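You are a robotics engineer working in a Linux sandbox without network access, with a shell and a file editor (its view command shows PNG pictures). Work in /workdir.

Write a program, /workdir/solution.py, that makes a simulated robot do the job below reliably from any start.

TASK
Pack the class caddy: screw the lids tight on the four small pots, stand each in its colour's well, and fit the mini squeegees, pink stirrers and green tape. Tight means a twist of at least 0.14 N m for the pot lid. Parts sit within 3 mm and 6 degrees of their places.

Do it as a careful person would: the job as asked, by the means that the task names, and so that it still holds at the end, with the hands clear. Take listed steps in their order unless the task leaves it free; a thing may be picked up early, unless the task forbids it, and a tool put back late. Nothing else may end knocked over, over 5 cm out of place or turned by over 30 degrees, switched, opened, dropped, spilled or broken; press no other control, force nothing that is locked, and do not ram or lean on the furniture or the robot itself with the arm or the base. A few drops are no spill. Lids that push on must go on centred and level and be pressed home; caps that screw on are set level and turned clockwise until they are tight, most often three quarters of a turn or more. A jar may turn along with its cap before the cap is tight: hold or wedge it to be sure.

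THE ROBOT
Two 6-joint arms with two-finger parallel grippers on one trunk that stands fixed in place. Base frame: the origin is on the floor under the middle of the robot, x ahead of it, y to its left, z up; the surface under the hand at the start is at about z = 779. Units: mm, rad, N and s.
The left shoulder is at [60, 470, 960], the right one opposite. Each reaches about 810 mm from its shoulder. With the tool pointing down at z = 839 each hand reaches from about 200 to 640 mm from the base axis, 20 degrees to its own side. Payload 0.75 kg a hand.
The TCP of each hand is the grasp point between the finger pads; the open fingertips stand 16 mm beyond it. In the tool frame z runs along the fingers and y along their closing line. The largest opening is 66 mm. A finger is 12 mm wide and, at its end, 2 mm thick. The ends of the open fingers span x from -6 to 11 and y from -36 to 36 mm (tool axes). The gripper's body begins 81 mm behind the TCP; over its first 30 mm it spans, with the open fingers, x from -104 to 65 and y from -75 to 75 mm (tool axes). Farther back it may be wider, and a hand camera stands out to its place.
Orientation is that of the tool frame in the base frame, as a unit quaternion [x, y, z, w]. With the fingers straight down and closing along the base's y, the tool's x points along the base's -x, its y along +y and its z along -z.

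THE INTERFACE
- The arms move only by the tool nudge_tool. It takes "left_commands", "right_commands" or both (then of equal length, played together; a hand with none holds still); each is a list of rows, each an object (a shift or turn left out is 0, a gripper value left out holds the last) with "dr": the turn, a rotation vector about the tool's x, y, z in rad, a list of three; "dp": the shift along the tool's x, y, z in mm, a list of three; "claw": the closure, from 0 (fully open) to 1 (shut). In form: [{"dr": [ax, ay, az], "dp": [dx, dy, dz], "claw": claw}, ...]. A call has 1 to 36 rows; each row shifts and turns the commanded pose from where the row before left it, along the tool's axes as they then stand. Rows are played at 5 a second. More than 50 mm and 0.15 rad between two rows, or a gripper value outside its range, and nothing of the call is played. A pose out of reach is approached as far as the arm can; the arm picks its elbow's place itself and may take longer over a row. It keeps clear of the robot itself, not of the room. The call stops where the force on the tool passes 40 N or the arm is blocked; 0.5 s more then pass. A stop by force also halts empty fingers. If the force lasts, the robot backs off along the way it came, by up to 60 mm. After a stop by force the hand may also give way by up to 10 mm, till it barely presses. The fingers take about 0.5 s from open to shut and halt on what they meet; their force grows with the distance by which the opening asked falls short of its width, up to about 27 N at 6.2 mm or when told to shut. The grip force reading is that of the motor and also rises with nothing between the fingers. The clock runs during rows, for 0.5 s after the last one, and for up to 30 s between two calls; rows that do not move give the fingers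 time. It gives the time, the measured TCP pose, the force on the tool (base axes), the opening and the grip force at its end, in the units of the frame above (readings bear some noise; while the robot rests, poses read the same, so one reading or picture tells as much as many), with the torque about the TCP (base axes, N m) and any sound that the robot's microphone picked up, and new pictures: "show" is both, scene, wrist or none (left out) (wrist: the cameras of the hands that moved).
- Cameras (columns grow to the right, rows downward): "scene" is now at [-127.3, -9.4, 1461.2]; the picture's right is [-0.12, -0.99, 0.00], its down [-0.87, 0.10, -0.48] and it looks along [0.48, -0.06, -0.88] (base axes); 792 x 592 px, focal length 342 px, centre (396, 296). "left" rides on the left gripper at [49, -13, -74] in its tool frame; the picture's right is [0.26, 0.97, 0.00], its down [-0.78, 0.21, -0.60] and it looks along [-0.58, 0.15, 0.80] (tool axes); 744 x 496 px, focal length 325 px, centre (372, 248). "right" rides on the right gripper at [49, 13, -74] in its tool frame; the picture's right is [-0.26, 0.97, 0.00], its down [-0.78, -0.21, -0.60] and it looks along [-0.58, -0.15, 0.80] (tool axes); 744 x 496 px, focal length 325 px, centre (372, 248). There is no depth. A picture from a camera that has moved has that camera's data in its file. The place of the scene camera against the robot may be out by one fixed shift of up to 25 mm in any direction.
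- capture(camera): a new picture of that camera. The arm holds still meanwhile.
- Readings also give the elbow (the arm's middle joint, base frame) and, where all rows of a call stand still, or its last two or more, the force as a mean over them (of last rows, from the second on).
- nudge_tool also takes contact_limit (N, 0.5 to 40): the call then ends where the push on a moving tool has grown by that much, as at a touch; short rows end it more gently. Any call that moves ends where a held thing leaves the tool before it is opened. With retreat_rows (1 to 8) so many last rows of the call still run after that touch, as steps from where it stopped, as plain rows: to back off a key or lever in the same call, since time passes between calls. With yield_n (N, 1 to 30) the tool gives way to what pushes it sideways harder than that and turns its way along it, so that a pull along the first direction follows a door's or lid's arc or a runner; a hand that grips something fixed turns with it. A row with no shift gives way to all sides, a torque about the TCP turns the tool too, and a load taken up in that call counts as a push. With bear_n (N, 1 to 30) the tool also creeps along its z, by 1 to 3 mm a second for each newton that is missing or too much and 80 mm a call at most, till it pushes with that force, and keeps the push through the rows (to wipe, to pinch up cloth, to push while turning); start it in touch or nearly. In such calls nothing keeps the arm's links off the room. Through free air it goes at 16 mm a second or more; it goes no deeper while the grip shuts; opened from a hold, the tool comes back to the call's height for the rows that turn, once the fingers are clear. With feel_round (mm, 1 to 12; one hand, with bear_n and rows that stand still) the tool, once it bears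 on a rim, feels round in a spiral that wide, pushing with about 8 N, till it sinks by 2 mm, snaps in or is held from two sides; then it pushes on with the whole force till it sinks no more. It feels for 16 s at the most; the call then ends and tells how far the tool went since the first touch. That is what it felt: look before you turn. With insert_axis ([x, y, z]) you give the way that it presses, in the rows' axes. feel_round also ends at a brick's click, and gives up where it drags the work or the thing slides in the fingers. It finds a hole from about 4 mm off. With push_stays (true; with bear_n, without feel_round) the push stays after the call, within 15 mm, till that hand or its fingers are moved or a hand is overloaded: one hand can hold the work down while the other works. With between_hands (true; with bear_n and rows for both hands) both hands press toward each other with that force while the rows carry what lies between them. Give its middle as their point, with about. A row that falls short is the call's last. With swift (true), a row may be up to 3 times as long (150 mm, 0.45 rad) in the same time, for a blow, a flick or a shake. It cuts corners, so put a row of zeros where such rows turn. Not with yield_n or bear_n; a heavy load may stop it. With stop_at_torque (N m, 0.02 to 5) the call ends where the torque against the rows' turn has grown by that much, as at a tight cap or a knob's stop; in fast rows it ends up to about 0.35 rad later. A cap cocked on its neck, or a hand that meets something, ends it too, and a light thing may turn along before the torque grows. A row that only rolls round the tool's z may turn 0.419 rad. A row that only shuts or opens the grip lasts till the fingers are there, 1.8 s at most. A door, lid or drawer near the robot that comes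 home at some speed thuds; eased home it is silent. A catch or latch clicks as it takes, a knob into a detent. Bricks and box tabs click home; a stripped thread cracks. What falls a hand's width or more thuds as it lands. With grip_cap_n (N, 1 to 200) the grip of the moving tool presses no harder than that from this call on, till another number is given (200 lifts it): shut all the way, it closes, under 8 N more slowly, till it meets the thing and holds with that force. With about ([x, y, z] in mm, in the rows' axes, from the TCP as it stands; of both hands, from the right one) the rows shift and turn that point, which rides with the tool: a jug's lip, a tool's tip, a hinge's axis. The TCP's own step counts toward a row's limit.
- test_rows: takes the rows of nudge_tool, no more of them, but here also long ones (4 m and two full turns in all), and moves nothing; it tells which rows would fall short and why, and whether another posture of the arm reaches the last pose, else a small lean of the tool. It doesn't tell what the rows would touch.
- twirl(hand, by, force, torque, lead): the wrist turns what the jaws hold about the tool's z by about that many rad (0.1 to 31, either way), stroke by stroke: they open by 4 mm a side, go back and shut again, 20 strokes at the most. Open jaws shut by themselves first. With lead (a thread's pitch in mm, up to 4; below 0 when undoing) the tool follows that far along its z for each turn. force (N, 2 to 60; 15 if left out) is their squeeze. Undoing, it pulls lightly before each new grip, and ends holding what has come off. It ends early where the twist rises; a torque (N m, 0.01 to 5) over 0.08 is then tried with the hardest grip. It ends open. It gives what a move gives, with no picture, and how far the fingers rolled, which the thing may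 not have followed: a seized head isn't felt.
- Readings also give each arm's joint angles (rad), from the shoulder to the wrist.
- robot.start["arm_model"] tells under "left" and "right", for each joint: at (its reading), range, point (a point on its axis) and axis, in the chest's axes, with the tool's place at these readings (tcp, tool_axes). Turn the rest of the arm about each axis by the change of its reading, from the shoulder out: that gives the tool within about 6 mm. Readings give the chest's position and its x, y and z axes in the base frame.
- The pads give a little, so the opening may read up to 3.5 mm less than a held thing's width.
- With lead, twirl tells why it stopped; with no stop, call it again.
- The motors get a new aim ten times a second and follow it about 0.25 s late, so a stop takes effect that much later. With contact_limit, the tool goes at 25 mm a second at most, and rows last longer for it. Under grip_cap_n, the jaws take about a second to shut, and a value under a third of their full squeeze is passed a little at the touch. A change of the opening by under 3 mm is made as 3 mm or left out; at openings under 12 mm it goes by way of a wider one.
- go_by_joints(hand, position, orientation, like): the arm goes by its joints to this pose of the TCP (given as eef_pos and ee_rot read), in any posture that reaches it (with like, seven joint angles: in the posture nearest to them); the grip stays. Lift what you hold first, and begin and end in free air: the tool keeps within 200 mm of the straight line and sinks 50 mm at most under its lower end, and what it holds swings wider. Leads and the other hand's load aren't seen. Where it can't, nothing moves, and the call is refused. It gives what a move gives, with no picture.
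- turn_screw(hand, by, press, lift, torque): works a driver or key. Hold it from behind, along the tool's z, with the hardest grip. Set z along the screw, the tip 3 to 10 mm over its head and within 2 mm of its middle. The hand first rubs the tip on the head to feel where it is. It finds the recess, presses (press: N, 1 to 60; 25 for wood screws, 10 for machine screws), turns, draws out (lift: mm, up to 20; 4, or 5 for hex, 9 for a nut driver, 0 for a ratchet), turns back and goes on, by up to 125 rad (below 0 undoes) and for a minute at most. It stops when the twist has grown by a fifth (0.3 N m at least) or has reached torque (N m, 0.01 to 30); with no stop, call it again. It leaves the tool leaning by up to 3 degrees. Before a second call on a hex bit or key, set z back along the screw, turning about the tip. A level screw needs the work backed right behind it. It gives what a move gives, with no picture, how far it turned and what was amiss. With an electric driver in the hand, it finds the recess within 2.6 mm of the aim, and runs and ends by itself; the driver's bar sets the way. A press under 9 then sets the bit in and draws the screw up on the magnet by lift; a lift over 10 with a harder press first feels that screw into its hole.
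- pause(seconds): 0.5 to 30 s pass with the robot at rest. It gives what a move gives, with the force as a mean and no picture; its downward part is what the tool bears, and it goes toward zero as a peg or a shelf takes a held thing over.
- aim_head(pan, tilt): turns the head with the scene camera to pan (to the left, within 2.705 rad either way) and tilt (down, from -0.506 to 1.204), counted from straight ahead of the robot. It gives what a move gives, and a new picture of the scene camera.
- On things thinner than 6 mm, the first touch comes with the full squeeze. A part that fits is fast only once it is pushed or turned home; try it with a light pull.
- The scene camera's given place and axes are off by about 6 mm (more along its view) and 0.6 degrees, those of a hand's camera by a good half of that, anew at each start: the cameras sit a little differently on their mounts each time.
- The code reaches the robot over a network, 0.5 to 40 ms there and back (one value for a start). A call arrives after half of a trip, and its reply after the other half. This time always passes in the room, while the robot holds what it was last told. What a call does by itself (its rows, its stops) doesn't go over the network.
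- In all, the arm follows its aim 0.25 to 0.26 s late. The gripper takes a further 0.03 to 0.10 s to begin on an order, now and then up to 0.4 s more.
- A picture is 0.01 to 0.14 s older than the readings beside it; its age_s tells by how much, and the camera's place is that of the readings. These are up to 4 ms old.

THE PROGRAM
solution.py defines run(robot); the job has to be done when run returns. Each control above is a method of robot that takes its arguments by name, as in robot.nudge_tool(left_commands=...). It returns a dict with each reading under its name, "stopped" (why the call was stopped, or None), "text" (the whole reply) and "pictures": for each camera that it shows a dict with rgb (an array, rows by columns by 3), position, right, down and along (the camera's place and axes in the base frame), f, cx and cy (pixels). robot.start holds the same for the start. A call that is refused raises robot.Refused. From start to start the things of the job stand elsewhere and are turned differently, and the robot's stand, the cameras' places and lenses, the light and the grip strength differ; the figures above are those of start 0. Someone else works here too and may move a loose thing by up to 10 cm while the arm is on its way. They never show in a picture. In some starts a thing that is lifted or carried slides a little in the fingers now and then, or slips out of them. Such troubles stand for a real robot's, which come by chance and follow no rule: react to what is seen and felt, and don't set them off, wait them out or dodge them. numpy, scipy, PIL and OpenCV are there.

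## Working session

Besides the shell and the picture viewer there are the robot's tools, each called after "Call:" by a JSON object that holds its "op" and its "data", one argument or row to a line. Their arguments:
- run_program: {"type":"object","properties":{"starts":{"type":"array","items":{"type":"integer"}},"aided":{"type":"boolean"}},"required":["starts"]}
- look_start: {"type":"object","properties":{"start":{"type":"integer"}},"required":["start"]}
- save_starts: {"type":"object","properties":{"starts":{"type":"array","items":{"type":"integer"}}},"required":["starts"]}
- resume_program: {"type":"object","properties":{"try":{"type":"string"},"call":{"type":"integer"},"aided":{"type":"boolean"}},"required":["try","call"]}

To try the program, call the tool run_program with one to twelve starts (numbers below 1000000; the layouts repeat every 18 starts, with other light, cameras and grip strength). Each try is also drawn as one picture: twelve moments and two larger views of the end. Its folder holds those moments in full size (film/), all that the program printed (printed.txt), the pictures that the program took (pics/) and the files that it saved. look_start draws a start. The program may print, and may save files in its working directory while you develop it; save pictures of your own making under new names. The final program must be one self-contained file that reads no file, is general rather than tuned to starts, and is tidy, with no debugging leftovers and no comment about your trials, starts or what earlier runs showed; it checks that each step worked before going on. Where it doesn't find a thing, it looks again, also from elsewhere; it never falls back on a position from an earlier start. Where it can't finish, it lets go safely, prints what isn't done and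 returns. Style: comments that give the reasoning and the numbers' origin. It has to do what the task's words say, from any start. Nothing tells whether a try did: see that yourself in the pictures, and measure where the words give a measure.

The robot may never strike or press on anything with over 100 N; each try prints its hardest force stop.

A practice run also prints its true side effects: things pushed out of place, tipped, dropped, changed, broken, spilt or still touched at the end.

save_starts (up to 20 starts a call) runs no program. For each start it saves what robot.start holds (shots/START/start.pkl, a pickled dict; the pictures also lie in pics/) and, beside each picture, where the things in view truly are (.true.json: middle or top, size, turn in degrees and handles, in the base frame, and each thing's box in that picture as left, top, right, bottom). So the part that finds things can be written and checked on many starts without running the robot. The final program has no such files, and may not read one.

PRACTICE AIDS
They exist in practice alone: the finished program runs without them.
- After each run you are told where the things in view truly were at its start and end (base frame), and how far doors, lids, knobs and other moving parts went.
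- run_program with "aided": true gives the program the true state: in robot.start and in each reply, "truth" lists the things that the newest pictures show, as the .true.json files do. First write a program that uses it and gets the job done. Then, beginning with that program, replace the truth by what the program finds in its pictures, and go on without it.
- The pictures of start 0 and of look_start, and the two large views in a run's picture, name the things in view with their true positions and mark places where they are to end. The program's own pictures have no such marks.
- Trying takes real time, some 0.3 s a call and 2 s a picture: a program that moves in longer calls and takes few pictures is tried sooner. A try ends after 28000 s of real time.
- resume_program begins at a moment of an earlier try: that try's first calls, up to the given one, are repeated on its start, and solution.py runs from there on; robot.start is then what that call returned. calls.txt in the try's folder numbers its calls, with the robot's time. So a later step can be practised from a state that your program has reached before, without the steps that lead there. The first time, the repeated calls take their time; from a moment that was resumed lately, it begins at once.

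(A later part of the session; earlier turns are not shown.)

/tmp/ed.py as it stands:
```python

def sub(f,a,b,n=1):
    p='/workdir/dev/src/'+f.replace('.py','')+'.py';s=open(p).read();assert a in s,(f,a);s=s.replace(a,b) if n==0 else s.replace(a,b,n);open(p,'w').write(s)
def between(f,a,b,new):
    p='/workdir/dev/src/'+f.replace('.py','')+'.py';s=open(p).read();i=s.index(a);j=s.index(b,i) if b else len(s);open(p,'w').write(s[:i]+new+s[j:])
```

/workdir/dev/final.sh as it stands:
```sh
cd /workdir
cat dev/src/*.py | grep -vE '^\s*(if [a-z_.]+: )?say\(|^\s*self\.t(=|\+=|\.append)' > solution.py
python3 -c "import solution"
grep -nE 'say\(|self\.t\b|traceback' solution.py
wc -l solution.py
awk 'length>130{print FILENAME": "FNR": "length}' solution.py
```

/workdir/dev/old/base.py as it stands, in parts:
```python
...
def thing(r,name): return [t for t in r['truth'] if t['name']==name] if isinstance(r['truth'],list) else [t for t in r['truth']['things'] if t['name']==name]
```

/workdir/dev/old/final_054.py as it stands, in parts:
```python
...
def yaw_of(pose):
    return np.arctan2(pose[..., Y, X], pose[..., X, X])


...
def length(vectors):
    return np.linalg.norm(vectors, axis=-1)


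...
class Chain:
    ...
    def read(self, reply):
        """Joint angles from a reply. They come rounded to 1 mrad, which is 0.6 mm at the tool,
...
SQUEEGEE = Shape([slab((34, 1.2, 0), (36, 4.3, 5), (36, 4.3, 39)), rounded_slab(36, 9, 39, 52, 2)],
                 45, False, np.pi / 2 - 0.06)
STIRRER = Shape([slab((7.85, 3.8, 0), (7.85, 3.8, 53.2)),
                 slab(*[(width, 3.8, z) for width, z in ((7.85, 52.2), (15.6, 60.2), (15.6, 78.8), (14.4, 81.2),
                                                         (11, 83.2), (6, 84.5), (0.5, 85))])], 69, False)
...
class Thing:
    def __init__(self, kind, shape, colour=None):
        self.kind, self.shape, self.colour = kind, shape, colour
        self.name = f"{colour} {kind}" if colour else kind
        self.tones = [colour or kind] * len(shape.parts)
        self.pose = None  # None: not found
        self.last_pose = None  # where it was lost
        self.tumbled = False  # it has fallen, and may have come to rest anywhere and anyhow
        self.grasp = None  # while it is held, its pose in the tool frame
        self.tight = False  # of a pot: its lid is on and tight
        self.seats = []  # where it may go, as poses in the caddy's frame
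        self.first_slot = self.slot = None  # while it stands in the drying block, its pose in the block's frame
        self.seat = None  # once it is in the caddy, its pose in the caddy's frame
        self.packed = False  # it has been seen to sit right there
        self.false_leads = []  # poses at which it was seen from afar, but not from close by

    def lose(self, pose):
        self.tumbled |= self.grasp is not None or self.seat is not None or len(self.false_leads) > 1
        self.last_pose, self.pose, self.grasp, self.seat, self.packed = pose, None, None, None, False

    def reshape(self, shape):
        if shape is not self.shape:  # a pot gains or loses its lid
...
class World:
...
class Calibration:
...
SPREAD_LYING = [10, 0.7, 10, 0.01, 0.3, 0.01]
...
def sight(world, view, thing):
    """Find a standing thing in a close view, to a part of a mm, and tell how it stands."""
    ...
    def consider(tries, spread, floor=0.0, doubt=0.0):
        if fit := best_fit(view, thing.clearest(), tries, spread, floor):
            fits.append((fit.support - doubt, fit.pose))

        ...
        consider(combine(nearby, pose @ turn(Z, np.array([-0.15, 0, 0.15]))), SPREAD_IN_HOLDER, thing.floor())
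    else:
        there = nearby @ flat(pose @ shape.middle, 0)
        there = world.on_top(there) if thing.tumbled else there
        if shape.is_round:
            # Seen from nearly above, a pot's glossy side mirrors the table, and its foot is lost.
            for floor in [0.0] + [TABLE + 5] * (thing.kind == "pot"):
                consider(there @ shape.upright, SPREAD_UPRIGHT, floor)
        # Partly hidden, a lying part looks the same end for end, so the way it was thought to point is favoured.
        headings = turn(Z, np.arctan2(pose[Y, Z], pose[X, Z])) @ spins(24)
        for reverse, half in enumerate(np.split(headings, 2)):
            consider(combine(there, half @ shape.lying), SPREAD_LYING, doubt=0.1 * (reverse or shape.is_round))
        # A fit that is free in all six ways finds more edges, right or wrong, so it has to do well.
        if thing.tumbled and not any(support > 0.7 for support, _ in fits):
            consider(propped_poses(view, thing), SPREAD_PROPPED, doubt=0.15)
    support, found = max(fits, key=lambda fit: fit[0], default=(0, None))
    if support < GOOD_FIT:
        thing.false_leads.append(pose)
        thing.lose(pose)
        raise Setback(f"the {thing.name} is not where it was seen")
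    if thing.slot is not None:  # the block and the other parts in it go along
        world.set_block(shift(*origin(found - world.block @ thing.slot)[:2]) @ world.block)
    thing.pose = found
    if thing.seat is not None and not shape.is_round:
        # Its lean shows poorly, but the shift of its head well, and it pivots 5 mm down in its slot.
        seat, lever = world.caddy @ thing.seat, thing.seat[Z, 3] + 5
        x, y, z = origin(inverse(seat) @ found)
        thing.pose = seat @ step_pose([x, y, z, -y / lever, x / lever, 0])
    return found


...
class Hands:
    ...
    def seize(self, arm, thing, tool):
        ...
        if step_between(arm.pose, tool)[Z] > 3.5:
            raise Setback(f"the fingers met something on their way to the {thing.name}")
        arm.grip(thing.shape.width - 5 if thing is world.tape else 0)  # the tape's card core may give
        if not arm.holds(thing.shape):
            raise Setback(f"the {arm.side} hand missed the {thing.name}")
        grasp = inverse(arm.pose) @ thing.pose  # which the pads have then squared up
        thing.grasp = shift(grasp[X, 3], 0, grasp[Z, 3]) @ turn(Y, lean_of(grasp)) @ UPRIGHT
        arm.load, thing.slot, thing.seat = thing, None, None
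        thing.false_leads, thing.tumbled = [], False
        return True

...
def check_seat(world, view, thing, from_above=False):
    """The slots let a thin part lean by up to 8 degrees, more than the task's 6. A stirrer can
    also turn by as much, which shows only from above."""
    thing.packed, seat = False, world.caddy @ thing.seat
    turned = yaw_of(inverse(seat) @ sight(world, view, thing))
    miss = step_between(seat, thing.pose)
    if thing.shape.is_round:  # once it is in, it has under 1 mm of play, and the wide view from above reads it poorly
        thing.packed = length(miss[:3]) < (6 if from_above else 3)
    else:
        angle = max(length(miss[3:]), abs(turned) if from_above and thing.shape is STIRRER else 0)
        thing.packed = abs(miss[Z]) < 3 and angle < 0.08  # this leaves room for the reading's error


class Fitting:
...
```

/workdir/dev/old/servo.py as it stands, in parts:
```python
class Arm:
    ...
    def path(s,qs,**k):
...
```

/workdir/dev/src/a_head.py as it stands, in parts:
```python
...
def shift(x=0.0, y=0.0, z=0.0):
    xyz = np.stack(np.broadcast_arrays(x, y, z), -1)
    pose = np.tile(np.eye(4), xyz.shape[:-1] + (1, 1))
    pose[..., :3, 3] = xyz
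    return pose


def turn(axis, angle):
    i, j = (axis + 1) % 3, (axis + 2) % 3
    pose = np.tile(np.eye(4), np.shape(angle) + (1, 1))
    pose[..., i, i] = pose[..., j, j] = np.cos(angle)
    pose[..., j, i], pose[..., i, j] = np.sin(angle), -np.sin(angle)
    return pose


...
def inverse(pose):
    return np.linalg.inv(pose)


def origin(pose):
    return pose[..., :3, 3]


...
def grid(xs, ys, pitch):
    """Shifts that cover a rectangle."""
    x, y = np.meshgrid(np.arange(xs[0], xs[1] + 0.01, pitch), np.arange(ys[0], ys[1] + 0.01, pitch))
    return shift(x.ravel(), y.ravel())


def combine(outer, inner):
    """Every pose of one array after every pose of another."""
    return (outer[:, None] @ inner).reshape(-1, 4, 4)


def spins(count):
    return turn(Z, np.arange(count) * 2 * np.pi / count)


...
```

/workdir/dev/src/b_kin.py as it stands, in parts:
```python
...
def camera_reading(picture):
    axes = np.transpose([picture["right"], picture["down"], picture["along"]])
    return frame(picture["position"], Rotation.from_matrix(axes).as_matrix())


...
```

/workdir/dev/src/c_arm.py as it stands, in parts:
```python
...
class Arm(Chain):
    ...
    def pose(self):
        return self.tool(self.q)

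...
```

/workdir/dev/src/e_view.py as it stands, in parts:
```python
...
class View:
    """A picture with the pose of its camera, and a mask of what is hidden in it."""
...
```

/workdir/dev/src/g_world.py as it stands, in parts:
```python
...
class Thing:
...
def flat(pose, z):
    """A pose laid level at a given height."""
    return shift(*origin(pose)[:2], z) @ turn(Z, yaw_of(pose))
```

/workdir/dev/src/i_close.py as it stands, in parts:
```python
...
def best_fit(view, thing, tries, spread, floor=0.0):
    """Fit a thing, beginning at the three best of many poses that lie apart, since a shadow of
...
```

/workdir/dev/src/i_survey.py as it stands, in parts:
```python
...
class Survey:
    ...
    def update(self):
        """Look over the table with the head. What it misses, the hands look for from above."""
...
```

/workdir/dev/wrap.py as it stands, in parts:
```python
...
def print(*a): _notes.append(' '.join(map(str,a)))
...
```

View /tmp/ov.png

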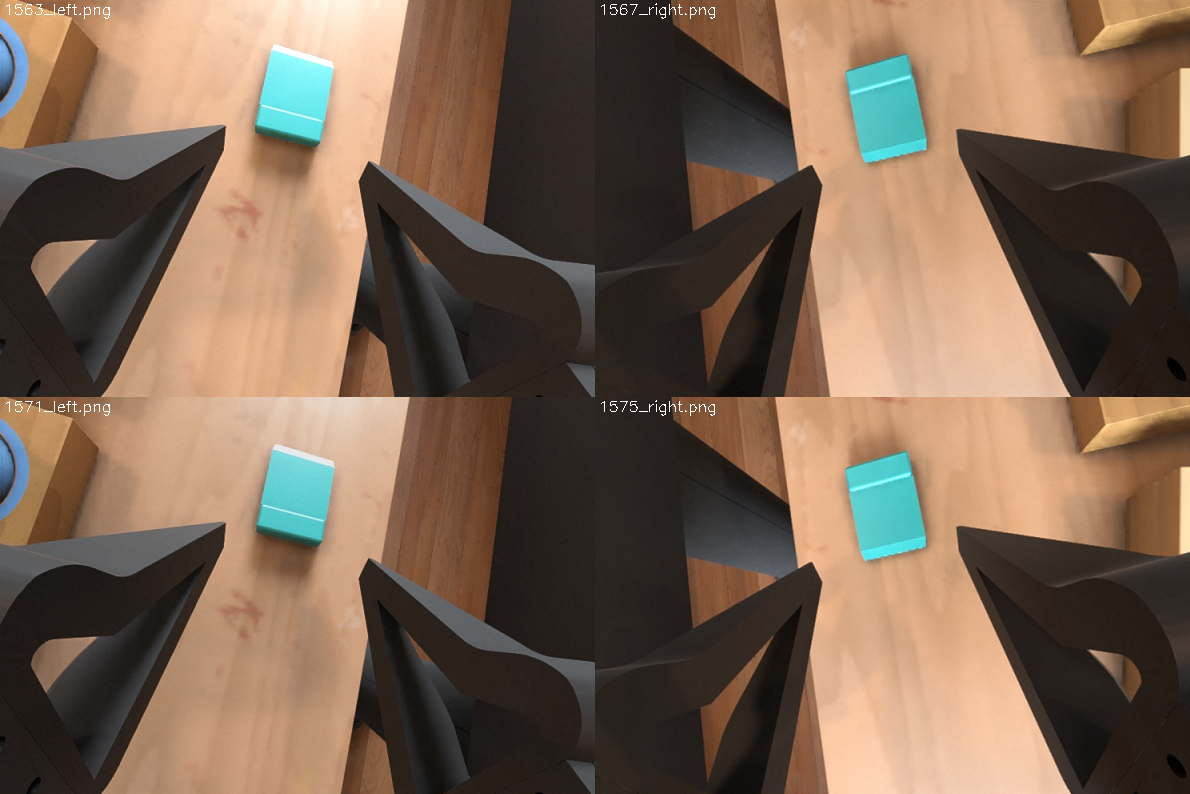

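```bash
cd /workdir; cat runs/054_start319/pics/1563_left.json; echo; cat > /tmp/flip.py <<'E'
import sys,json,glob,numpy as np,cv2
sys.path.insert(0,'/workdir')
import importlib.util
spec=importlib.util.spec_from_file_location('S',sys.argv[1]);S=importlib.util.module_from_spec(spec);spec.loader.exec_module(S)
globals().update({k:v for k,v in vars(S).items() if not k.startswith('__')})
np.set_printoptions(precision=2,suppress=True)
for n in sys.argv[2:]:
    f=glob.glob('/workdir/runs/054_start319/pics/%s_*.png'%n)[0];j=json.load(open(f[:-4]+'.json'))
    j['rgb']=cv2.imread(f)[...,::-1].copy()
    v=View(j,camera_reading(j));t=Thing('squeegee',SQUEEGEE)
    # put the camera where the true pose fits
    true=[shift(318,-169)@turn(Z,a)@SQUEEGEE.lying for a in(np.radians(1),np.radians(181))]
    true=[p for p in true if p[Y,Z]>0][0]  # handle toward +y
    tries=combine(combine(grid((-30,30),(-30,30),3),shift(z=np.arange(-15,16,5.)))@shift(318,-169),turn(Z,np.linspace(-.15,.15,5)))@inverse(shift(318,-169))@true
    fit=best_fit(v,t,tries,[10,10,10,.01,.3,.01])
    v.camera=shift(*origin(true-fit.pose))@v.camera
    there=grid((-24,24),(-24,24),3)@flat(true@SQUEEGEE.middle,0)
    headings=turn(Z,np.arctan2(true[Y,Z],true[X,Z]))@spins(24)
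    out=[]
    for half in np.split(headings,2):
        r=best_fit(v,t,combine(there,half@SQUEEGEE.lying),SPREAD_LYING)
        out.append('support %.2f handle dir %s at %s'%(r.support,r.pose[:2,Z],origin(r.pose@SQUEEGEE.middle)) if r else 'none')
    print(f.split('/')[-1],'cam shift',origin(true-fit.pose),'|',' | '.join(out))
E
python3 /tmp/flip.py /workdir/solution.py 519 524 528 532 1563 1567 1571 1575
```

```text
{"position": [340.7, -90.5, 923.4], "right": [-0.931, -0.2675, 0.2484], "down": [-0.2971, 0.9506, -0.0902], "along": [-0.212, -0.1578, -0.9645], "f": 325.3, "cx": 372.0, "cy": 248.0, "age_s": 0.019}
519_left.png cam shift [-7.77 -1.21 -6.66] | support 0.73 handle dir [ 0.11 -0.99] at [ 318.72 -162.32  782.95] | support 0.78 handle dir [-0.09  0.99] at [ 319.45 -168.79  783.15]
524_right.png cam shift [-3.16 -2.85  1.17] | support 0.75 handle dir [ 0.07 -1.  ] at [ 319.08 -168.91  783.54] | support 0.99 handle dir [-0.08  1.  ] at [ 319.23 -168.95  782.84]
528_left.png cam shift [-8.22 -1.44 -6.08] | support 0.74 handle dir [ 0.11 -0.99] at [ 318.68 -162.15  783.1 ] | support 0.79 handle dir [-0.09  0.99] at [ 319.46 -168.74  783.24]
532_right.png cam shift [-2.9  -2.41  1.16] | support 0.76 handle dir [ 0.07 -1.  ] at [ 319.1  -168.95  783.6 ] | support 0.99 handle dir [-0.08  1.  ] at [ 319.21 -168.95  782.8 ]
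1563_left.png cam shift [-8.67  1.33  1.65] | support 0.52 handle dir [ 0.11 -0.99] at [ 319.23 -164.92  782.76] | support 0.72 handle dir [-0.1   0.99] at [ 319.69 -168.96  782.4 ]
1567_right.png cam shift [ 8.72 -1.63  3.65] | support 0.73 handle dir [ 0.09 -0.99] at [ 319.29 -168.9   783.11] | support 0.98 handle dir [-0.08  1.  ] at [ 319.28 -168.94  782.84]
1571_left.png cam shift [-8.41  1.4   1.76] | support 0.52 handle dir [ 0.11 -0.99] at [ 319.2  -164.69  783.23] | support 0.72 handle dir [-0.11  0.99] at [ 319.7  -168.91  782.52]
1575_right.png cam shift [ 9.01 -1.33  3.82] | support 0.73 handle dir [ 0.09 -0.99] at [ 319.28 -168.92  783.09] | support 1.00 handle dir [-0.08  1.  ] at [ 319.24 -168.92  782.74]
```

```bash
cd /workdir; python3 - <<'E'
exec(open('/tmp/ed.py').read())
sub('i_close','''        # Partly hidden, a lying part looks the same end for end, so the way it was thought to point is favoured.
        headings = turn(Z, np.arctan2(pose[Y, Z], pose[X, Z])) @ spins(24)
        for reverse, half in enumerate(np.split(headings, 2)):
            consider(combine(there, half @ shape.lying), SPREAD_LYING, doubt=0.1 * (reverse or shape.is_round))
''','''        # Partly hidden or under glare, a lying part looks the same end for end. So the way it was thought
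        # to point is favoured, and more after each reversal, lest two views overturn each other for ever.
        headings = turn(Z, np.arctan2(pose[Y, Z], pose[X, Z]) - yaw_of(pose)) @ spins(24)
        for half, doubt in zip(np.split(headings, 2), (0.1 * shape.is_round, 0.1 * (1 + thing.reversals))):
            consider(combine(there, half @ shape.lying), SPREAD_LYING, doubt=doubt)
''')
sub('i_close','''    thing.pose = found
    if thing.seat''','''    thing.pose = found
    thing.reversals += np.dot(found[:3, Z], pose[:3, Z]) < 0
    if thing.seat''')
sub('g_world','''but not from close by

''','''but not from close by
        self.reversals = 0  # how often a look has turned it end for end since it was last moved

''')
sub('g_world','''self.seat, self.packed = pose, None, None, None, False
''','''self.seat, self.packed = pose, None, None, None, False
        self.reversals = 0
''')
sub('k_hands','thing.false_leads, thing.tumbled = [], False','thing.false_leads, thing.tumbled, thing.reversals = [], False, 0')
sub('l_pack','''    else:
        angle = max(length(miss[3:]), abs(turned) if from_above and thing.shape is STIRRER else 0)
        thing.packed = abs(miss[Z]) < 3 and angle < 0.08  # this leaves room for the reading's error
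''','''    else:  # 6 degrees are 0.105 rad, of which the readings' error takes the rest
        askew = length(miss[3:]) > 0.08 or from_above and thing.shape is STIRRER and abs(turned) > 0.07
        thing.packed = abs(miss[Z]) < 3 and not askew
''')
E
sh dev/final.sh; cp solution.py dev/old/final_055.py; cp -r dev/src dev/old/src_055
cat > /tmp/flip2.py <<'E'
# replay the alternating looks through sight() itself, for an old and a new build
import sys,json,glob,numpy as np,cv2,importlib.util
np.set_printoptions(precision=2,suppress=True)
for path in sys.argv[1:]:
    spec=importlib.util.spec_from_file_location('S',path);S=importlib.util.module_from_spec(spec);spec.loader.exec_module(S)
    shifts={519:(-7.8,-1.2,-6.7),524:(-3.2,-2.9,1.2),528:(-8.2,-1.4,-6.1),532:(-2.9,-2.4,1.2)}
    for first in (181,1):
        w=S.World([]);t=w.squeegees[0];t.slot=None
        t.pose=S.shift(318,-169)@S.turn(2,np.radians(first))@S.SQUEEGEE.lying;out=[]
        for n,d in shifts.items():
            f=glob.glob('/workdir/runs/054_start319/pics/%s_*.png'%n)[0];j=json.load(open(f[:-4]+'.json'));j['rgb']=cv2.imread(f)[...,::-1].copy()
            S.sight(w,S.View(j,S.shift(*d)@S.camera_reading(j)),t);out.append('%+.0f'%t.pose[1,2])
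        print(path.split('/')[-1],'believed','+y (true)' if first==181 else '-y (wrong)','-> after left,right,left,right:',*out)
E
python3 /tmp/flip2.py dev/old/final_054.py solution.py
```

```text
2250 solution.py
final_054.py believed +y (true) -> after left,right,left,right: -1 +1 -1 +1
final_054.py believed -y (wrong) -> after left,right,left,right: -1 +1 -1 +1
solution.py believed +y (true) -> after left,right,left,right: +1 +1 +1 +1
solution.py believed -y (wrong) -> after left,right,left,right: -1 +1 +1 +1
```

Call:
{"op": "run_program", "data": {
  "starts": [319,324,325,326,327,328,329,330,331,332,333,337]
}}

```text
start 319: the program ran to its end; ended at 1039 s after 732 calls; force stops 0; side effects: none; picture: runs/055_start319/film.png
truly, at the start (base frame, mm): class caddy middle [483.0, -39.0, 800.0], turned -92.0 degrees; red paste pot middle [312.0, 125.0, 797.0], turned -12.0 degrees; yellow paste pot middle [465.0, 185.0, 797.0], turned -96.0 degrees; white paste pot middle [385.0, 154.0, 797.0], turned -158.0 degrees; blue paste pot middle [345.0, 33.0, 797.0], turned 48.0 degrees; mini squeegee middle [447.0, -223.0, 810.0], turned -104.0 degrees; paddle stirrer middle [434.0, -278.0, 826.0], turned -104.0 degrees; mini squeegee middle [496.0, -235.0, 810.0], turned -104.0 degrees; paddle stirrer middle [482.0, -290.0, 826.0], turned -104.0 degrees; green tape roll middle [466.0, -411.0, 786.0], turned -62.0 degrees; pot lid middle [532.0, 172.0, 785.0], turned -4.0 degrees; pot lid middle [348.0, -339.0, 785.0], turned 24.0 degrees; pot lid middle [327.0, -90.0, 785.0], turned -39.0 degrees; pot lid middle [331.0, -265.0, 785.0], turned -96.0 degrees; drying block middle [466.0, -252.0, 793.0], turned -104.0 degrees
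truly, at the end (base frame, mm): class caddy middle [483.0, -39.0, 800.0], turned -92.0 degrees; red paste pot middle [458.0, 51.0, 804.0], turned 16.0 degrees; yellow paste pot middle [456.0, -9.0, 804.0], turned -19.0 degrees; white paste pot middle [454.0, -69.0, 804.0], turned 147.0 degrees; blue paste pot middle [453.0, -127.0, 804.0], turned 141.0 degrees; mini squeegee middle [525.0, 55.0, 812.0], turned -92.0 degrees; paddle stirrer middle [517.0, -144.0, 828.0], turned 87.0 degrees; mini squeegee middle [522.0, 4.0, 812.0], turned -92.0 degrees; paddle stirrer middle [518.0, -109.0, 828.0], turned 87.0 degrees; green tape roll middle [521.0, -56.0, 808.0], turned -154.0 degrees; pot lid middle [458.0, 51.0, 819.0], turned 31.0 degrees; pot lid middle [453.0, -127.0, 819.0], turned -16.0 degrees; pot lid middle [456.0, -9.0, 819.0], turned -150.0 degrees; pot lid middle [454.0, -69.0, 819.0], turned 76.0 degrees; drying block middle [465.0, -253.0, 793.0], turned -103.0 degrees
fit a squeegee at -95 mm: the squeegee does not sit right
fit a squeegee at -95 mm: the squeegee does not sit right
fit a squeegee at -95 mm: the squeegee does not sit right
fit a squeegee at -45 mm: the squeegee does not sit right
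fit a squeegee at -45 mm: the squeegee does not sit right

start 324: the program ran to its end; ended at 923 s after 628 calls; force stops 0; side effects: none; picture: runs/055_start324/film.png
truly, at the start (base frame, mm): class caddy middle [438.0, 44.0, 800.0], turned -97.0 degrees; red paste pot middle [280.0, 167.0, 797.0], turned 171.0 degrees; yellow paste pot middle [415.0, 285.0, 797.0], turned -96.0 degrees; white paste pot middle [312.0, 288.0, 797.0], turned -155.0 degrees; blue paste pot middle [489.0, 253.0, 797.0], turned -1.0 degrees; mini squeegee middle [400.0, -193.0, 810.0], turned -100.0 degrees; paddle stirrer middle [390.0, -249.0, 826.0], turned -100.0 degrees; mini squeegee middle [449.0, -202.0, 810.0], turned -100.0 degrees; paddle stirrer middle [439.0, -258.0, 826.0], turned -100.0 degrees; green tape roll middle [266.0, -225.0, 786.0], turned -122.0 degrees; pot lid middle [281.0, 90.0, 785.0], turned -164.0 degrees; pot lid middle [219.0, -5.0, 785.0], turned -126.0 degrees; pot lid middle [235.0, 234.0, 785.0], turned 173.0 degrees; pot lid middle [279.0, -95.0, 785.0], turned -61.0 degrees; drying block middle [421.0, -221.0, 793.0], turned -100.0 degrees
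truly, at the end (base frame, mm): class caddy middle [438.0, 44.0, 800.0], turned -97.0 degrees; red paste pot middle [422.0, 136.0, 804.0], turned -106.0 degrees; yellow paste pot middle [414.0, 77.0, 804.0], turned 57.0 degrees; white paste pot middle [406.0, 17.0, 804.0], turned -79.0 degrees; blue paste pot middle [400.0, -42.0, 804.0], turned -79.0 degrees; mini squeegee middle [487.0, 133.0, 812.0], turned -96.0 degrees; paddle stirrer middle [465.0, -62.0, 828.0], turned 83.0 degrees; mini squeegee middle [481.0, 84.0, 812.0], turned 82.0 degrees; paddle stirrer middle [467.0, -28.0, 828.0], turned -97.0 degrees; green tape roll middle [474.0, 24.0, 808.0], turned 82.0 degrees; pot lid middle [414.0, 77.0, 819.0], turned 63.0 degrees; pot lid middle [422.0, 136.0, 819.0], turned -20.0 degrees; pot lid middle [406.0, 17.0, 819.0], turned -34.0 degrees; pot lid middle [400.0, -42.0, 819.0], turned -41.0 degrees; drying block middle [420.0, -221.0, 793.0], turned -101.0 degrees; screen transfer middle [703.0, -450.0, 789.0], its own corners [[556.0, -222.0, 789.0], [556.0, -679.0, 789.0], [850.0, -679.0, 789.0], [850.0, -222.0, 789.0]], 99% lying open
fit a squeegee at -45 mm: the squeegee does not sit right
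fit a stirrer at +103 mm: the stirrer does not sit right

start 325: the program ran to its end; ended at 836 s after 578 calls; force stops 0; side effects: none; picture: runs/055_start325/film.png
truly, at the start (base frame, mm): class caddy middle [465.0, -65.0, 800.0], turned -90.0 degrees; red paste pot middle [334.0, 108.0, 797.0], turned -61.0 degrees; yellow paste pot middle [480.0, 191.0, 797.0], turned -166.0 degrees; white paste pot middle [347.0, 184.0, 797.0], turned 91.0 degrees; blue paste pot middle [461.0, 118.0, 797.0], turned -71.0 degrees; mini squeegee middle [383.0, -259.0, 810.0], turned -94.0 degrees; paddle stirrer middle [379.0, -316.0, 826.0], turned -94.0 degrees; mini squeegee middle [433.0, -263.0, 810.0], turned -94.0 degrees; paddle stirrer middle [428.0, -320.0, 826.0], turned -94.0 degrees; green tape roll middle [547.0, -300.0, 787.0], turned 97.0 degrees; pot lid middle [315.0, 6.0, 785.0], turned 123.0 degrees; pot lid middle [331.0, -161.0, 785.0], turned -115.0 degrees; pot lid middle [305.0, -301.0, 785.0], turned 82.0 degrees; pot lid middle [449.0, -395.0, 785.0], turned -136.0 degrees; drying block middle [406.0, -285.0, 793.0], turned -94.0 degrees; backing sheet middle [722.0, 10.0, 779.0], its own corners [[572.0, 240.0, 779.0], [572.0, -220.0, 779.0], [872.0, -220.0, 779.0], [872.0, 240.0, 779.0]], 100% lying open
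truly, at the end (base frame, mm): class caddy middle [465.0, -65.0, 800.0], turned -90.0 degrees; red paste pot middle [437.0, 25.0, 804.0], turned 170.0 degrees; yellow paste pot middle [438.0, -35.0, 804.0], turned -78.0 degrees; white paste pot middle [438.0, -95.0, 804.0], turned -24.0 degrees; blue paste pot middle [438.0, -154.0, 804.0], turned 95.0 degrees; mini squeegee middle [502.0, 30.0, 812.0], turned -90.0 degrees; paddle stirrer middle [502.0, -133.0, 829.0], turned -90.0 degrees; mini squeegee middle [503.0, -20.0, 812.0], turned 90.0 degrees; paddle stirrer middle [503.0, -167.0, 828.0], turned -91.0 degrees; green tape roll middle [504.0, -80.0, 808.0], turned 23.0 degrees; pot lid middle [437.0, 25.0, 819.0], turned 29.0 degrees; pot lid middle [438.0, -35.0, 819.0], turned 29.0 degrees; pot lid middle [438.0, -154.0, 819.0], turned 135.0 degrees; pot lid middle [438.0, -95.0, 819.0], turned 83.0 degrees; drying block middle [405.0, -285.0, 793.0], turned -94.0 degrees
fit a squeegee at -45 mm: the squeegee does not sit right

start 326: the program ran to its end; ended at 1043 s after 703 calls; force stops 0; side effects: none; picture: runs/055_start326/film.png
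truly, at the start (base frame, mm): class caddy middle [540.0, 21.0, 800.0], turned -85.0 degrees; red paste pot middle [421.0, 46.0, 797.0], turned -177.0 degrees; yellow paste pot middle [583.0, 302.0, 797.0], turned -30.0 degrees; white paste pot middle [436.0, 270.0, 797.0], turned 74.0 degrees; blue paste pot middle [546.0, 225.0, 797.0], turned -104.0 degrees; mini squeegee middle [485.0, -153.0, 810.0], turned -90.0 degrees; paddle stirrer middle [485.0, -210.0, 826.0], turned -90.0 degrees; mini squeegee middle [535.0, -153.0, 810.0], turned -90.0 degrees; paddle stirrer middle [535.0, -210.0, 826.0], turned -90.0 degrees; green tape roll middle [462.0, -286.0, 786.0], turned -60.0 degrees; pot lid middle [323.0, 82.0, 785.0], turned -29.0 degrees; pot lid middle [407.0, 192.0, 785.0], turned -20.0 degrees; pot lid middle [369.0, -44.0, 785.0], turned -91.0 degrees; pot lid middle [367.0, -207.0, 785.0], turned 177.0 degrees; drying block middle [510.0, -177.0, 793.0], turned -90.0 degrees
truly, at the end (base frame, mm): class caddy middle [523.0, 22.0, 800.0], turned -85.0 degrees; red paste pot middle [487.0, 109.0, 804.0], turned -127.0 degrees; yellow paste pot middle [493.0, 49.0, 804.0], turned 24.0 degrees; white paste pot middle [499.0, -10.0, 804.0], turned 150.0 degrees; blue paste pot middle [503.0, -70.0, 804.0], turned -140.0 degrees; mini squeegee middle [551.0, 121.0, 812.0], turned -85.0 degrees; paddle stirrer middle [570.0, -77.0, 828.0], turned -84.0 degrees; mini squeegee middle [557.0, 71.0, 812.0], turned -85.0 degrees; paddle stirrer middle [567.0, -41.0, 828.0], turned -84.0 degrees; green tape roll middle [563.0, 10.0, 808.0], turned 170.0 degrees; pot lid middle [493.0, 49.0, 819.0], turned 94.0 degrees; pot lid middle [487.0, 109.0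, 819.0], turned 99.0 degrees; pot lid middle [499.0, -10.0, 819.0], turned 148.0 degrees; pot lid middle [503.0, -70.0, 819.0], turned -9.0 degrees; drying block middle [512.0, -176.0, 793.0], turned -90.0 degrees
fit a squeegee at -95 mm: the squeegee does not sit right
fit a squeegee at -45 mm: the squeegee does not sit right
fit a squeegee at -45 mm: the squeegee does not sit right

start 327: the program ran to its end; ended at 964 s after 667 calls; force stops 0; side effects: none; picture: runs/055_start327/film.png
truly, at the start (base frame, mm): class caddy middle [516.0, -109.0, 800.0], turned -92.0 degrees; red paste pot middle [375.0, 94.0, 797.0], turned 67.0 degrees; yellow paste pot middle [576.0, 150.0, 797.0], turned -179.0 degrees; white paste pot middle [456.0, 140.0, 797.0], turned -111.0 degrees; blue paste pot middle [574.0, 75.0, 797.0], turned -58.0 degrees; mini squeegee middle [490.0, -292.0, 810.0], turned -83.0 degrees; paddle stirrer middle [497.0, -349.0, 826.0], turned -83.0 degrees; mini squeegee middle [540.0, -286.0, 810.0], turned -83.0 degrees; paddle stirrer middle [547.0, -343.0, 826.0], turned -83.0 degrees; green tape roll middle [387.0, -446.0, 786.0], turned -124.0 degrees; pot lid middle [371.0, -26.0, 785.0], turned 10.0 degrees; pot lid middle [383.0, -99.0, 785.0], turned 10.0 degrees; pot lid middle [372.0, -173.0, 785.0], turned -22.0 degrees; pot lid middle [369.0, -287.0, 785.0], turned -110.0 degrees; drying block middle [518.0, -313.0, 793.0], turned -83.0 degrees
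truly, at the end (base frame, mm): class caddy middle [517.0, -109.0, 800.0], turned -92.0 degrees; red paste pot middle [492.0, -18.0, 804.0], turned 155.0 degrees; yellow paste pot middle [490.0, -77.0, 804.0], turned -1.0 degrees; white paste pot middle [488.0, -138.0, 804.0], turned 89.0 degrees; blue paste pot middle [487.0, -198.0, 804.0], turned -66.0 degrees; mini squeegee middle [557.0, -15.0, 812.0], turned -91.0 degrees; paddle stirrer middle [552.0, -177.0, 828.0], turned -93.0 degrees; mini squeegee middle [557.0, -66.0, 812.0], turned -92.0 degrees; paddle stirrer middle [550.0, -213.0, 829.0], turned -92.0 degrees; green tape roll middle [554.0, -126.0, 808.0], turned 130.0 degrees; pot lid middle [492.0, -18.0, 819.0], turned -121.0 degrees; pot lid middle [490.0, -77.0, 819.0], turned -13.0 degrees; pot lid middle [488.0, -138.0, 819.0], turned -44.0 degrees; pot lid middle [487.0, -198.0, 819.0], turned 3.0 degrees; drying block middle [518.0, -314.0, 793.0], turned -84.0 degrees
shut the red pot for packing: the lid is not where it was seen
shut the blue pot for packing: the left arm has no free way
fit a squeegee at -95 mm: the squeegee does not sit right

start 328: the program ran to its end; ended at 969 s after 702 calls; force stops 0; side effects: none; picture: runs/055_start328/film.png
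truly, at the start (base frame, mm): class caddy middle [533.0, -71.0, 800.0], turned -100.0 degrees; red paste pot middle [384.0, -208.0, 797.0], turned 99.0 degrees; yellow paste pot middle [564.0, 141.0, 797.0], turned 117.0 degrees; white paste pot middle [394.0, 190.0, 797.0], turned 161.0 degrees; blue paste pot middle [388.0, 106.0, 797.0], turned -32.0 degrees; mini squeegee middle [490.0, -262.0, 810.0], turned -94.0 degrees; paddle stirrer middle [487.0, -319.0, 826.0], turned -94.0 degrees; mini squeegee middle [540.0, -265.0, 810.0], turned -94.0 degrees; paddle stirrer middle [537.0, -322.0, 826.0], turned -94.0 degrees; green tape roll middle [416.0, -302.0, 786.0], turned -116.0 degrees; pot lid middle [392.0, 11.0, 785.0], turned -66.0 degrees; pot lid middle [337.0, -108.0, 785.0], turned -168.0 degrees; pot lid middle [406.0, -105.0, 785.0], turned 79.0 degrees; pot lid middle [402.0, -438.0, 785.0], turned 20.0 degrees; drying block middle [514.0, -288.0, 793.0], turned -94.0 degrees
truly, at the end (base frame, mm): class caddy middle [533.0, -70.0, 800.0], turned -101.0 degrees; red paste pot middle [523.0, 25.0, 804.0], turned -49.0 degrees; yellow paste pot middle [512.0, -35.0, 804.0], turned -176.0 degrees; white paste pot middle [501.0, -94.0, 804.0], turned -89.0 degrees; blue paste pot middle [490.0, -153.0, 804.0], turned 22.0 degrees; mini squeegee middle [588.0, 17.0, 812.0], turned -101.0 degrees; paddle stirrer middle [552.0, -177.0, 828.0], turned 79.0 degrees; mini squeegee middle [579.0, -33.0, 812.0], turned -101.0 degrees; paddle stirrer middle [558.0, -143.0, 829.0], turned -101.0 degrees; green tape roll middle [568.0, -92.0, 808.0], turned 131.0 degrees; pot lid middle [512.0, -35.0, 819.0], turned 140.0 degrees; pot lid middle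 [523.0, 25.0, 819.0], turned 143.0 degrees; pot lid middle [501.0, -94.0, 819.0], turned -9.0 degrees; pot lid middle [490.0, -153.0, 819.0], turned 106.0 degrees; drying block middle [513.0, -289.0, 793.0], turned -94.0 degrees
fit a tape at +15 mm: the right hand missed the tape
inspect the caddy: not everything sits right

start 329: the program ran to its end; ended at 921 s after 634 calls; force stops 0; side effects: none; picture: runs/055_start329/film.png
truly, at the start (base frame, mm): class caddy middle [426.0, 33.0, 800.0], turned -86.0 degrees; red paste pot middle [250.0, 214.0, 797.0], turned 46.0 degrees; yellow paste pot middle [443.0, 212.0, 797.0], turned -74.0 degrees; white paste pot middle [444.0, 290.0, 797.0], turned -117.0 degrees; blue paste pot middle [362.0, 224.0, 797.0], turned -128.0 degrees; mini squeegee middle [409.0, -151.0, 810.0], turned -86.0 degrees; paddle stirrer middle [413.0, -208.0, 826.0], turned -86.0 degrees; mini squeegee middle [459.0, -148.0, 810.0], turned -86.0 degrees; paddle stirrer middle [463.0, -205.0, 826.0], turned -86.0 degrees; green tape roll middle [313.0, -201.0, 786.0], turned 175.0 degrees; pot lid middle [275.0, 127.0, 785.0], turned -1.0 degrees; pot lid middle [247.0, 50.0, 785.0], turned 98.0 degrees; pot lid middle [305.0, -28.0, 785.0], turned -135.0 degrees; pot lid middle [266.0, -123.0, 785.0], turned -77.0 degrees; drying block middle [436.0, -174.0, 793.0], turned -86.0 degrees; backing sheet middle [672.0, 110.0, 779.0], its own corners [[522.0, 340.0, 779.0], [522.0, -120.0, 779.0], [822.0, -120.0, 779.0], [822.0, 340.0, 779.0]], 100% lying open
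truly, at the end (base frame, mm): class caddy middle [426.0, 34.0, 800.0], turned -86.0 degrees; red paste pot middle [392.0, 121.0, 804.0], turned 143.0 degrees; yellow paste pot middle [395.0, 61.0, 804.0], turned -59.0 degrees; white paste pot middle [399.0, 2.0, 804.0], turned 17.0 degrees; blue paste pot middle [404.0, -58.0, 804.0], turned 17.0 degrees; mini squeegee middle [458.0, 130.0, 812.0], turned -86.0 degrees; paddle stirrer middle [471.0, -66.0, 828.0], turned 94.0 degrees; mini squeegee middle [460.0, 81.0, 812.0], turned -86.0 degrees; paddle stirrer middle [468.0, -32.0, 828.0], turned -86.0 degrees; green tape roll middle [464.0, 21.0, 808.0], turned 0.0 degrees; pot lid middle [395.0, 61.0, 819.0], turned 70.0 degrees; pot lid middle [392.0, 121.0, 819.0], turned -127.0 degrees; pot lid middle [399.0, 2.0, 819.0], turned 175.0 degrees; pot lid middle [404.0, -58.0, 819.0], turned -122.0 degrees; drying block middle [436.0, -174.0, 793.0], turned -87.0 degrees; screen transfer middle [703.0, -450.0, 789.0], its own corners [[556.0, -222.0, 789.0], [556.0, -679.0, 789.0], [850.0, -679.0, 789.0], [850.0, -222.0, 789.0]], 99% lying open
fit a squeegee at -95 mm: the squeegee does not sit right
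fit a stirrer at +103 mm: the stirrer does not sit right

start 330: the program ran to its end; ended at 1104 s after 795 calls; force stops 0; side effects: none; picture: runs/055_start330/film.png
truly, at the start (base frame, mm): class caddy middle [543.0, 43.0, 800.0], turned -86.0 degrees; red paste pot middle [343.0, 225.0, 797.0], turned -37.0 degrees; yellow paste pot middle [585.0, 254.0, 797.0], turned 177.0 degrees; white paste pot middle [408.0, 135.0, 797.0], turned -52.0 degrees; blue paste pot middle [432.0, 244.0, 797.0], turned 72.0 degrees; mini squeegee middle [480.0, -143.0, 810.0], turned -79.0 degrees; paddle stirrer middle [492.0, -199.0, 826.0], turned -79.0 degrees; mini squeegee middle [529.0, -134.0, 810.0], turned -79.0 degrees; paddle stirrer middle [541.0, -189.0, 826.0], turned -79.0 degrees; green tape roll middle [414.0, -107.0, 786.0], turned 89.0 degrees; pot lid middle [339.0, -87.0, 785.0], turned 31.0 degrees; pot lid middle [412.0, 60.0, 785.0], turned -100.0 degrees; pot lid middle [415.0, -40.0, 785.0], turned -108.0 degrees; pot lid middle [396.0, -222.0, 785.0], turned 76.0 degrees; drying block middle [510.0, -162.0, 793.0], turned -79.0 degrees
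truly, at the end (base frame, mm): class caddy middle [522.0, 42.0, 800.0], turned -85.0 degrees; red paste pot middle [487.0, 129.0, 804.0], turned 86.0 degrees; yellow paste pot middle [492.0, 70.0, 804.0], turned -106.0 degrees; white paste pot middle [496.0, 10.0, 804.0], turned 6.0 degrees; blue paste pot middle [501.0, -50.0, 804.0], turned -84.0 degrees; mini squeegee middle [553.0, 140.0, 812.0], turned -85.0 degrees; paddle stirrer middle [568.0, -57.0, 828.0], turned -86.0 degrees; mini squeegee middle [556.0, 90.0, 812.0], turned -85.0 degrees; paddle stirrer middle [566.0, -22.0, 828.0], turned -85.0 degrees; green tape roll middle [560.0, 30.0, 808.0], turned 79.0 degrees; pot lid middle [492.0, 70.0, 819.0], turned -149.0 degrees; pot lid middle [487.0, 129.0, 819.0], turned 46.0 degrees; pot lid middle [496.0, 10.0, 819.0], turned 10.0 degrees; pot lid middle [501.0, -50.0, 819.0], turned 118.0 degrees; drying block middle [510.0, -161.0, 793.0], turned -78.0 degrees
fit a squeegee at -95 mm: the squeegee does not sit right
inspect the caddy: not everything sits right
inspect the caddy: not everything sits right
inspect the caddy: not everything sits right
inspect the caddy: not everything sits right

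start 331: the program ran to its end; ended at 988 s after 661 calls; force stops 0; side effects: none; picture: runs/055_start331/film.png
truly, at the start (base frame, mm): class caddy middle [546.0, -30.0, 800.0], turned -86.0 degrees; red paste pot middle [425.0, 93.0, 797.0], turned -73.0 degrees; yellow paste pot middle [357.0, 167.0, 797.0], turned -89.0 degrees; white paste pot middle [424.0, 202.0, 797.0], turned 164.0 degrees; blue paste pot middle [527.0, 167.0, 797.0], turned -111.0 degrees; mini squeegee middle [494.0, -213.0, 810.0], turned -81.0 degrees; paddle stirrer middle [503.0, -270.0, 826.0], turned -81.0 degrees; mini squeegee middle [544.0, -205.0, 810.0], turned -81.0 degrees; paddle stirrer middle [553.0, -262.0, 826.0], turned -81.0 degrees; green tape roll middle [321.0, -270.0, 786.0], turned 159.0 degrees; pot lid middle [391.0, -10.0, 785.0], turned 180.0 degrees; pot lid middle [398.0, -97.0, 785.0], turned -96.0 degrees; pot lid middle [422.0, -187.0, 785.0], turned 159.0 degrees; pot lid middle [473.0, -443.0, 785.0], turned 80.0 degrees; drying block middle [523.0, -233.0, 793.0], turned -81.0 degrees
truly, at the end (base frame, mm): class caddy middle [547.0, -30.0, 800.0], turned -86.0 degrees; red paste pot middle [513.0, 57.0, 804.0], turned 61.0 degrees; yellow paste pot middle [516.0, -2.0, 804.0], turned 146.0 degrees; white paste pot middle [521.0, -61.0, 804.0], turned -102.0 degrees; blue paste pot middle [525.0, -121.0, 804.0], turned -68.0 degrees; mini squeegee middle [578.0, 67.0, 812.0], turned -86.0 degrees; paddle stirrer middle [592.0, -130.0, 828.0], turned -88.0 degrees; mini squeegee middle [581.0, 17.0, 812.0], turned -86.0 degrees; paddle stirrer middle [588.0, -96.0, 828.0], turned -86.0 degrees; green tape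 roll middle [585.0, -43.0, 808.0], turned -64.0 degrees; pot lid middle [513.0, 57.0, 819.0], turned -32.0 degrees; pot lid middle [521.0, -61.0, 819.0], turned 142.0 degrees; pot lid middle [525.0, -121.0, 819.0], turned -86.0 degrees; pot lid middle [516.0, -2.0, 819.0], turned 163.0 degrees; drying block middle [523.0, -234.0, 793.0], turned -81.0 degrees
fit a squeegee at -95 mm: the squeegee does not sit right
fit a squeegee at -95 mm: the squeegee does not sit right

start 332: the program ran to its end; ended at 1018 s after 710 calls; force stops 0; side effects: none; picture: runs/055_start332/film.png
truly, at the start (base frame, mm): class caddy middle [588.0, -19.0, 800.0], turned -84.0 degrees; red paste pot middle [408.0, 183.0, 797.0], turned 51.0 degrees; yellow paste pot middle [636.0, 166.0, 797.0], turned 82.0 degrees; white paste pot middle [486.0, 184.0, 797.0], turned 55.0 degrees; blue paste pot middle [414.0, 87.0, 797.0], turned 78.0 degrees; mini squeegee middle [515.0, -245.0, 810.0], turned -79.0 degrees; paddle stirrer middle [526.0, -301.0, 826.0], turned -79.0 degrees; mini squeegee middle [564.0, -235.0, 810.0], turned -79.0 degrees; paddle stirrer middle [575.0, -291.0, 826.0], turned -79.0 degrees; green tape roll middle [654.0, -254.0, 787.0], turned 169.0 degrees; pot lid middle [562.0, 230.0, 785.0], turned 111.0 degrees; pot lid middle [435.0, 9.0, 785.0], turned -93.0 degrees; pot lid middle [491.0, -376.0, 785.0], turned -143.0 degrees; pot lid middle [437.0, -136.0, 785.0], turned -115.0 degrees; drying block middle [544.0, -264.0, 793.0], turned -79.0 degrees
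truly, at the end (base frame, mm): class caddy middle [556.0, -27.0, 800.0], turned -85.0 degrees; red paste pot middle [521.0, 59.0, 804.0], turned 164.0 degrees; yellow paste pot middle [526.0, -1.0, 804.0], turned 65.0 degrees; white paste pot middle [531.0, -60.0, 804.0], turned 52.0 degrees; blue paste pot middle [536.0, -119.0, 804.0], turned -165.0 degrees; mini squeegee middle [586.0, 70.0, 812.0], turned -85.0 degrees; paddle stirrer middle [602.0, -127.0, 828.0], turned -85.0 degrees; mini squeegee middle [590.0, 20.0, 812.0], turned -85.0 degrees; paddle stirrer middle [599.0, -92.0, 828.0], turned -84.0 degrees; green tape roll middle [595.0, -41.0, 808.0], turned 111.0 degrees; pot lid middle [521.0, 59.0, 819.0], turned -131.0 degrees; pot lid middle [526.0, -1.0, 819.0], turned -48.0 degrees; pot lid middle [536.0, -119.0, 819.0], turned 125.0 degrees; pot lid middle [531.0, -60.0, 819.0], turned 3.0 degrees; drying block middle [546.0, -263.0, 793.0], turned -78.0 degrees
fit a squeegee at -95 mm: the squeegee is not where it was seen
fit a squeegee at -95 mm: the squeegee does not sit right

start 333: the program ran to its end; ended at 1116 s after 779 calls; force stops 0; side effects: none; picture: runs/055_start333/film.png
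truly, at the start (base frame, mm): class caddy middle [548.0, 31.0, 800.0], turned -91.0 degrees; red paste pot middle [402.0, 175.0, 797.0], turned 177.0 degrees; yellow paste pot middle [503.0, 228.0, 797.0], turned 4.0 degrees; white paste pot middle [418.0, 253.0, 797.0], turned -50.0 degrees; blue paste pot middle [601.0, 219.0, 797.0], turned 52.0 degrees; mini squeegee middle [550.0, -147.0, 810.0], turned -100.0 degrees; paddle stirrer middle [540.0, -204.0, 826.0], turned -100.0 degrees; mini squeegee middle [599.0, -156.0, 810.0], turned -100.0 degrees; paddle stirrer middle [590.0, -212.0, 826.0], turned -100.0 degrees; green tape roll middle [493.0, -371.0, 786.0], turned -127.0 degrees; pot lid middle [413.0, 87.0, 785.0], turned -106.0 degrees; pot lid middle [432.0, -14.0, 785.0], turned -166.0 degrees; pot lid middle [568.0, -365.0, 785.0], turned -169.0 degrees; pot lid middle [440.0, -159.0, 785.0], turned -104.0 degrees; drying block middle [570.0, -175.0, 793.0], turned -100.0 degrees
truly, at the end (base frame, mm): class caddy middle [529.0, 34.0, 800.0], turned -90.0 degrees; red paste pot middle [502.0, 124.0, 804.0], turned -63.0 degrees; yellow paste pot middle [501.0, 64.0, 804.0], turned 113.0 degrees; white paste pot middle [501.0, 4.0, 804.0], turned -167.0 degrees; blue paste pot middle [426.0, -170.0, 797.0], turned -8.0 degrees; mini squeegee middle [568.0, 129.0, 812.0], turned -90.0 degrees; paddle stirrer middle [566.0, -69.0, 828.0], turned -92.0 degrees; mini squeegee middle [566.0, 79.0, 812.0], turned -90.0 degrees; paddle stirrer middle [567.0, -33.0, 829.0], turned -89.0 degrees; green tape roll middle [567.0, 18.0, 808.0], turned 0.0 degrees; pot lid middle [502.0, 124.0, 819.0], turned 51.0 degrees; pot lid middle [501.0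, 64.0, 819.0], turned 7.0 degrees; pot lid middle [531.0, -242.0, 798.0], turned -66.0 degrees; pot lid middle [501.0, 4.0, 819.0], turned 158.0 degrees; drying block middle [570.0, -176.0, 793.0], turned -100.0 degrees
shut the blue pot for packing: stopped in row 24 (right hand): the held thing left the tool; the commanded pose is now the measured one
shut the blue pot for packing: the lid is not where it was seen
shut the blue pot for packing: the lid is not where it was seen
shut the blue pot for packing: no grip takes the lid to its place
shut the blue pot for packing: no grip takes the lid to its place
fit a white pot at +30 mm: stopped in row 5 (left hand): the held thing left the tool; the commanded pose is now the measured one
fit a squeegee at -45 mm: the squeegee does not sit right
inspect the caddy: not everything sits right
shut the blue pot for packing: no grip takes the lid to its place
shut the blue pot for packing: no grip takes the lid to its place
shut the blue pot for packing: no grip takes the lid to its place
shut the blue pot for packing: no grip takes the lid to its place
shut the blue pot for packing: no grip takes the lid to its place
Not done: shut the blue pot for packing

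start 337: the program ran to its end; ended at 1043 s after 697 calls; force stops 0; side effects: none; picture: runs/055_start337/film.png
truly, at the start (base frame, mm): class caddy middle [483.0, -39.0, 800.0], turned -92.0 degrees; red paste pot middle [311.0, 125.0, 797.0], turned -12.0 degrees; yellow paste pot middle [465.0, 185.0, 797.0], turned -96.0 degrees; white paste pot middle [385.0, 154.0, 797.0], turned -158.0 degrees; blue paste pot middle [345.0, 33.0, 797.0], turned 48.0 degrees; mini squeegee middle [447.0, -223.0, 810.0], turned -104.0 degrees; paddle stirrer middle [434.0, -278.0, 826.0], turned -104.0 degrees; mini squeegee middle [496.0, -235.0, 810.0], turned -104.0 degrees; paddle stirrer middle [482.0, -290.0, 826.0], turned -104.0 degrees; green tape roll middle [466.0, -411.0, 786.0], turned -62.0 degrees; pot lid middle [532.0, 172.0, 785.0], turned -4.0 degrees; pot lid middle [348.0, -339.0, 785.0], turned 24.0 degrees; pot lid middle [327.0, -90.0, 785.0], turned -39.0 degrees; pot lid middle [331.0, -265.0, 785.0], turned -96.0 degrees; drying block middle [466.0, -252.0, 793.0], turned -104.0 degrees; backing sheet middle [722.0, 10.0, 779.0], its own corners [[572.0, 240.0, 779.0], [572.0, -220.0, 779.0], [872.0, -220.0, 779.0], [872.0, 240.0, 779.0]], 100% lying open
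truly, at the end (base frame, mm): class caddy middle [485.0, -37.0, 800.0], turned -92.0 degrees; red paste pot middle [460.0, 53.0, 804.0], turned 46.0 degrees; yellow paste pot middle [458.0, -7.0, 804.0], turned -53.0 degrees; white paste pot middle [456.0, -66.0, 804.0], turned 139.0 degrees; blue paste pot middle [455.0, -126.0, 804.0], turned 132.0 degrees; mini squeegee middle [527.0, 56.0, 812.0], turned -92.0 degrees; paddle stirrer middle [520.0, -141.0, 828.0], turned -92.0 degrees; mini squeegee middle [525.0, 7.0, 812.0], turned -91.0 degrees; paddle stirrer middle [521.0, -107.0, 828.0], turned 88.0 degrees; green tape roll middle [522.0, -54.0, 808.0], turned -154.0 degrees; pot lid middle [460.0, 53.0, 819.0], turned 63.0 degrees; pot lid middle [455.0, -126.0, 819.0], turned -178.0 degrees; pot lid middle [458.0, -7.0, 819.0], turned 89.0 degrees; pot lid middle [456.0, -66.0, 819.0], turned 159.0 degrees; drying block middle [466.0, -253.0, 793.0], turned -104.0 degrees
fit a white pot at +30 mm: stopped in row 17 (left hand): the held thing left the tool; the commanded pose is now the measured one
fit a stirrer at +103 mm: the stirrer does not sit right
inspect the caddy: not everything sits right
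```

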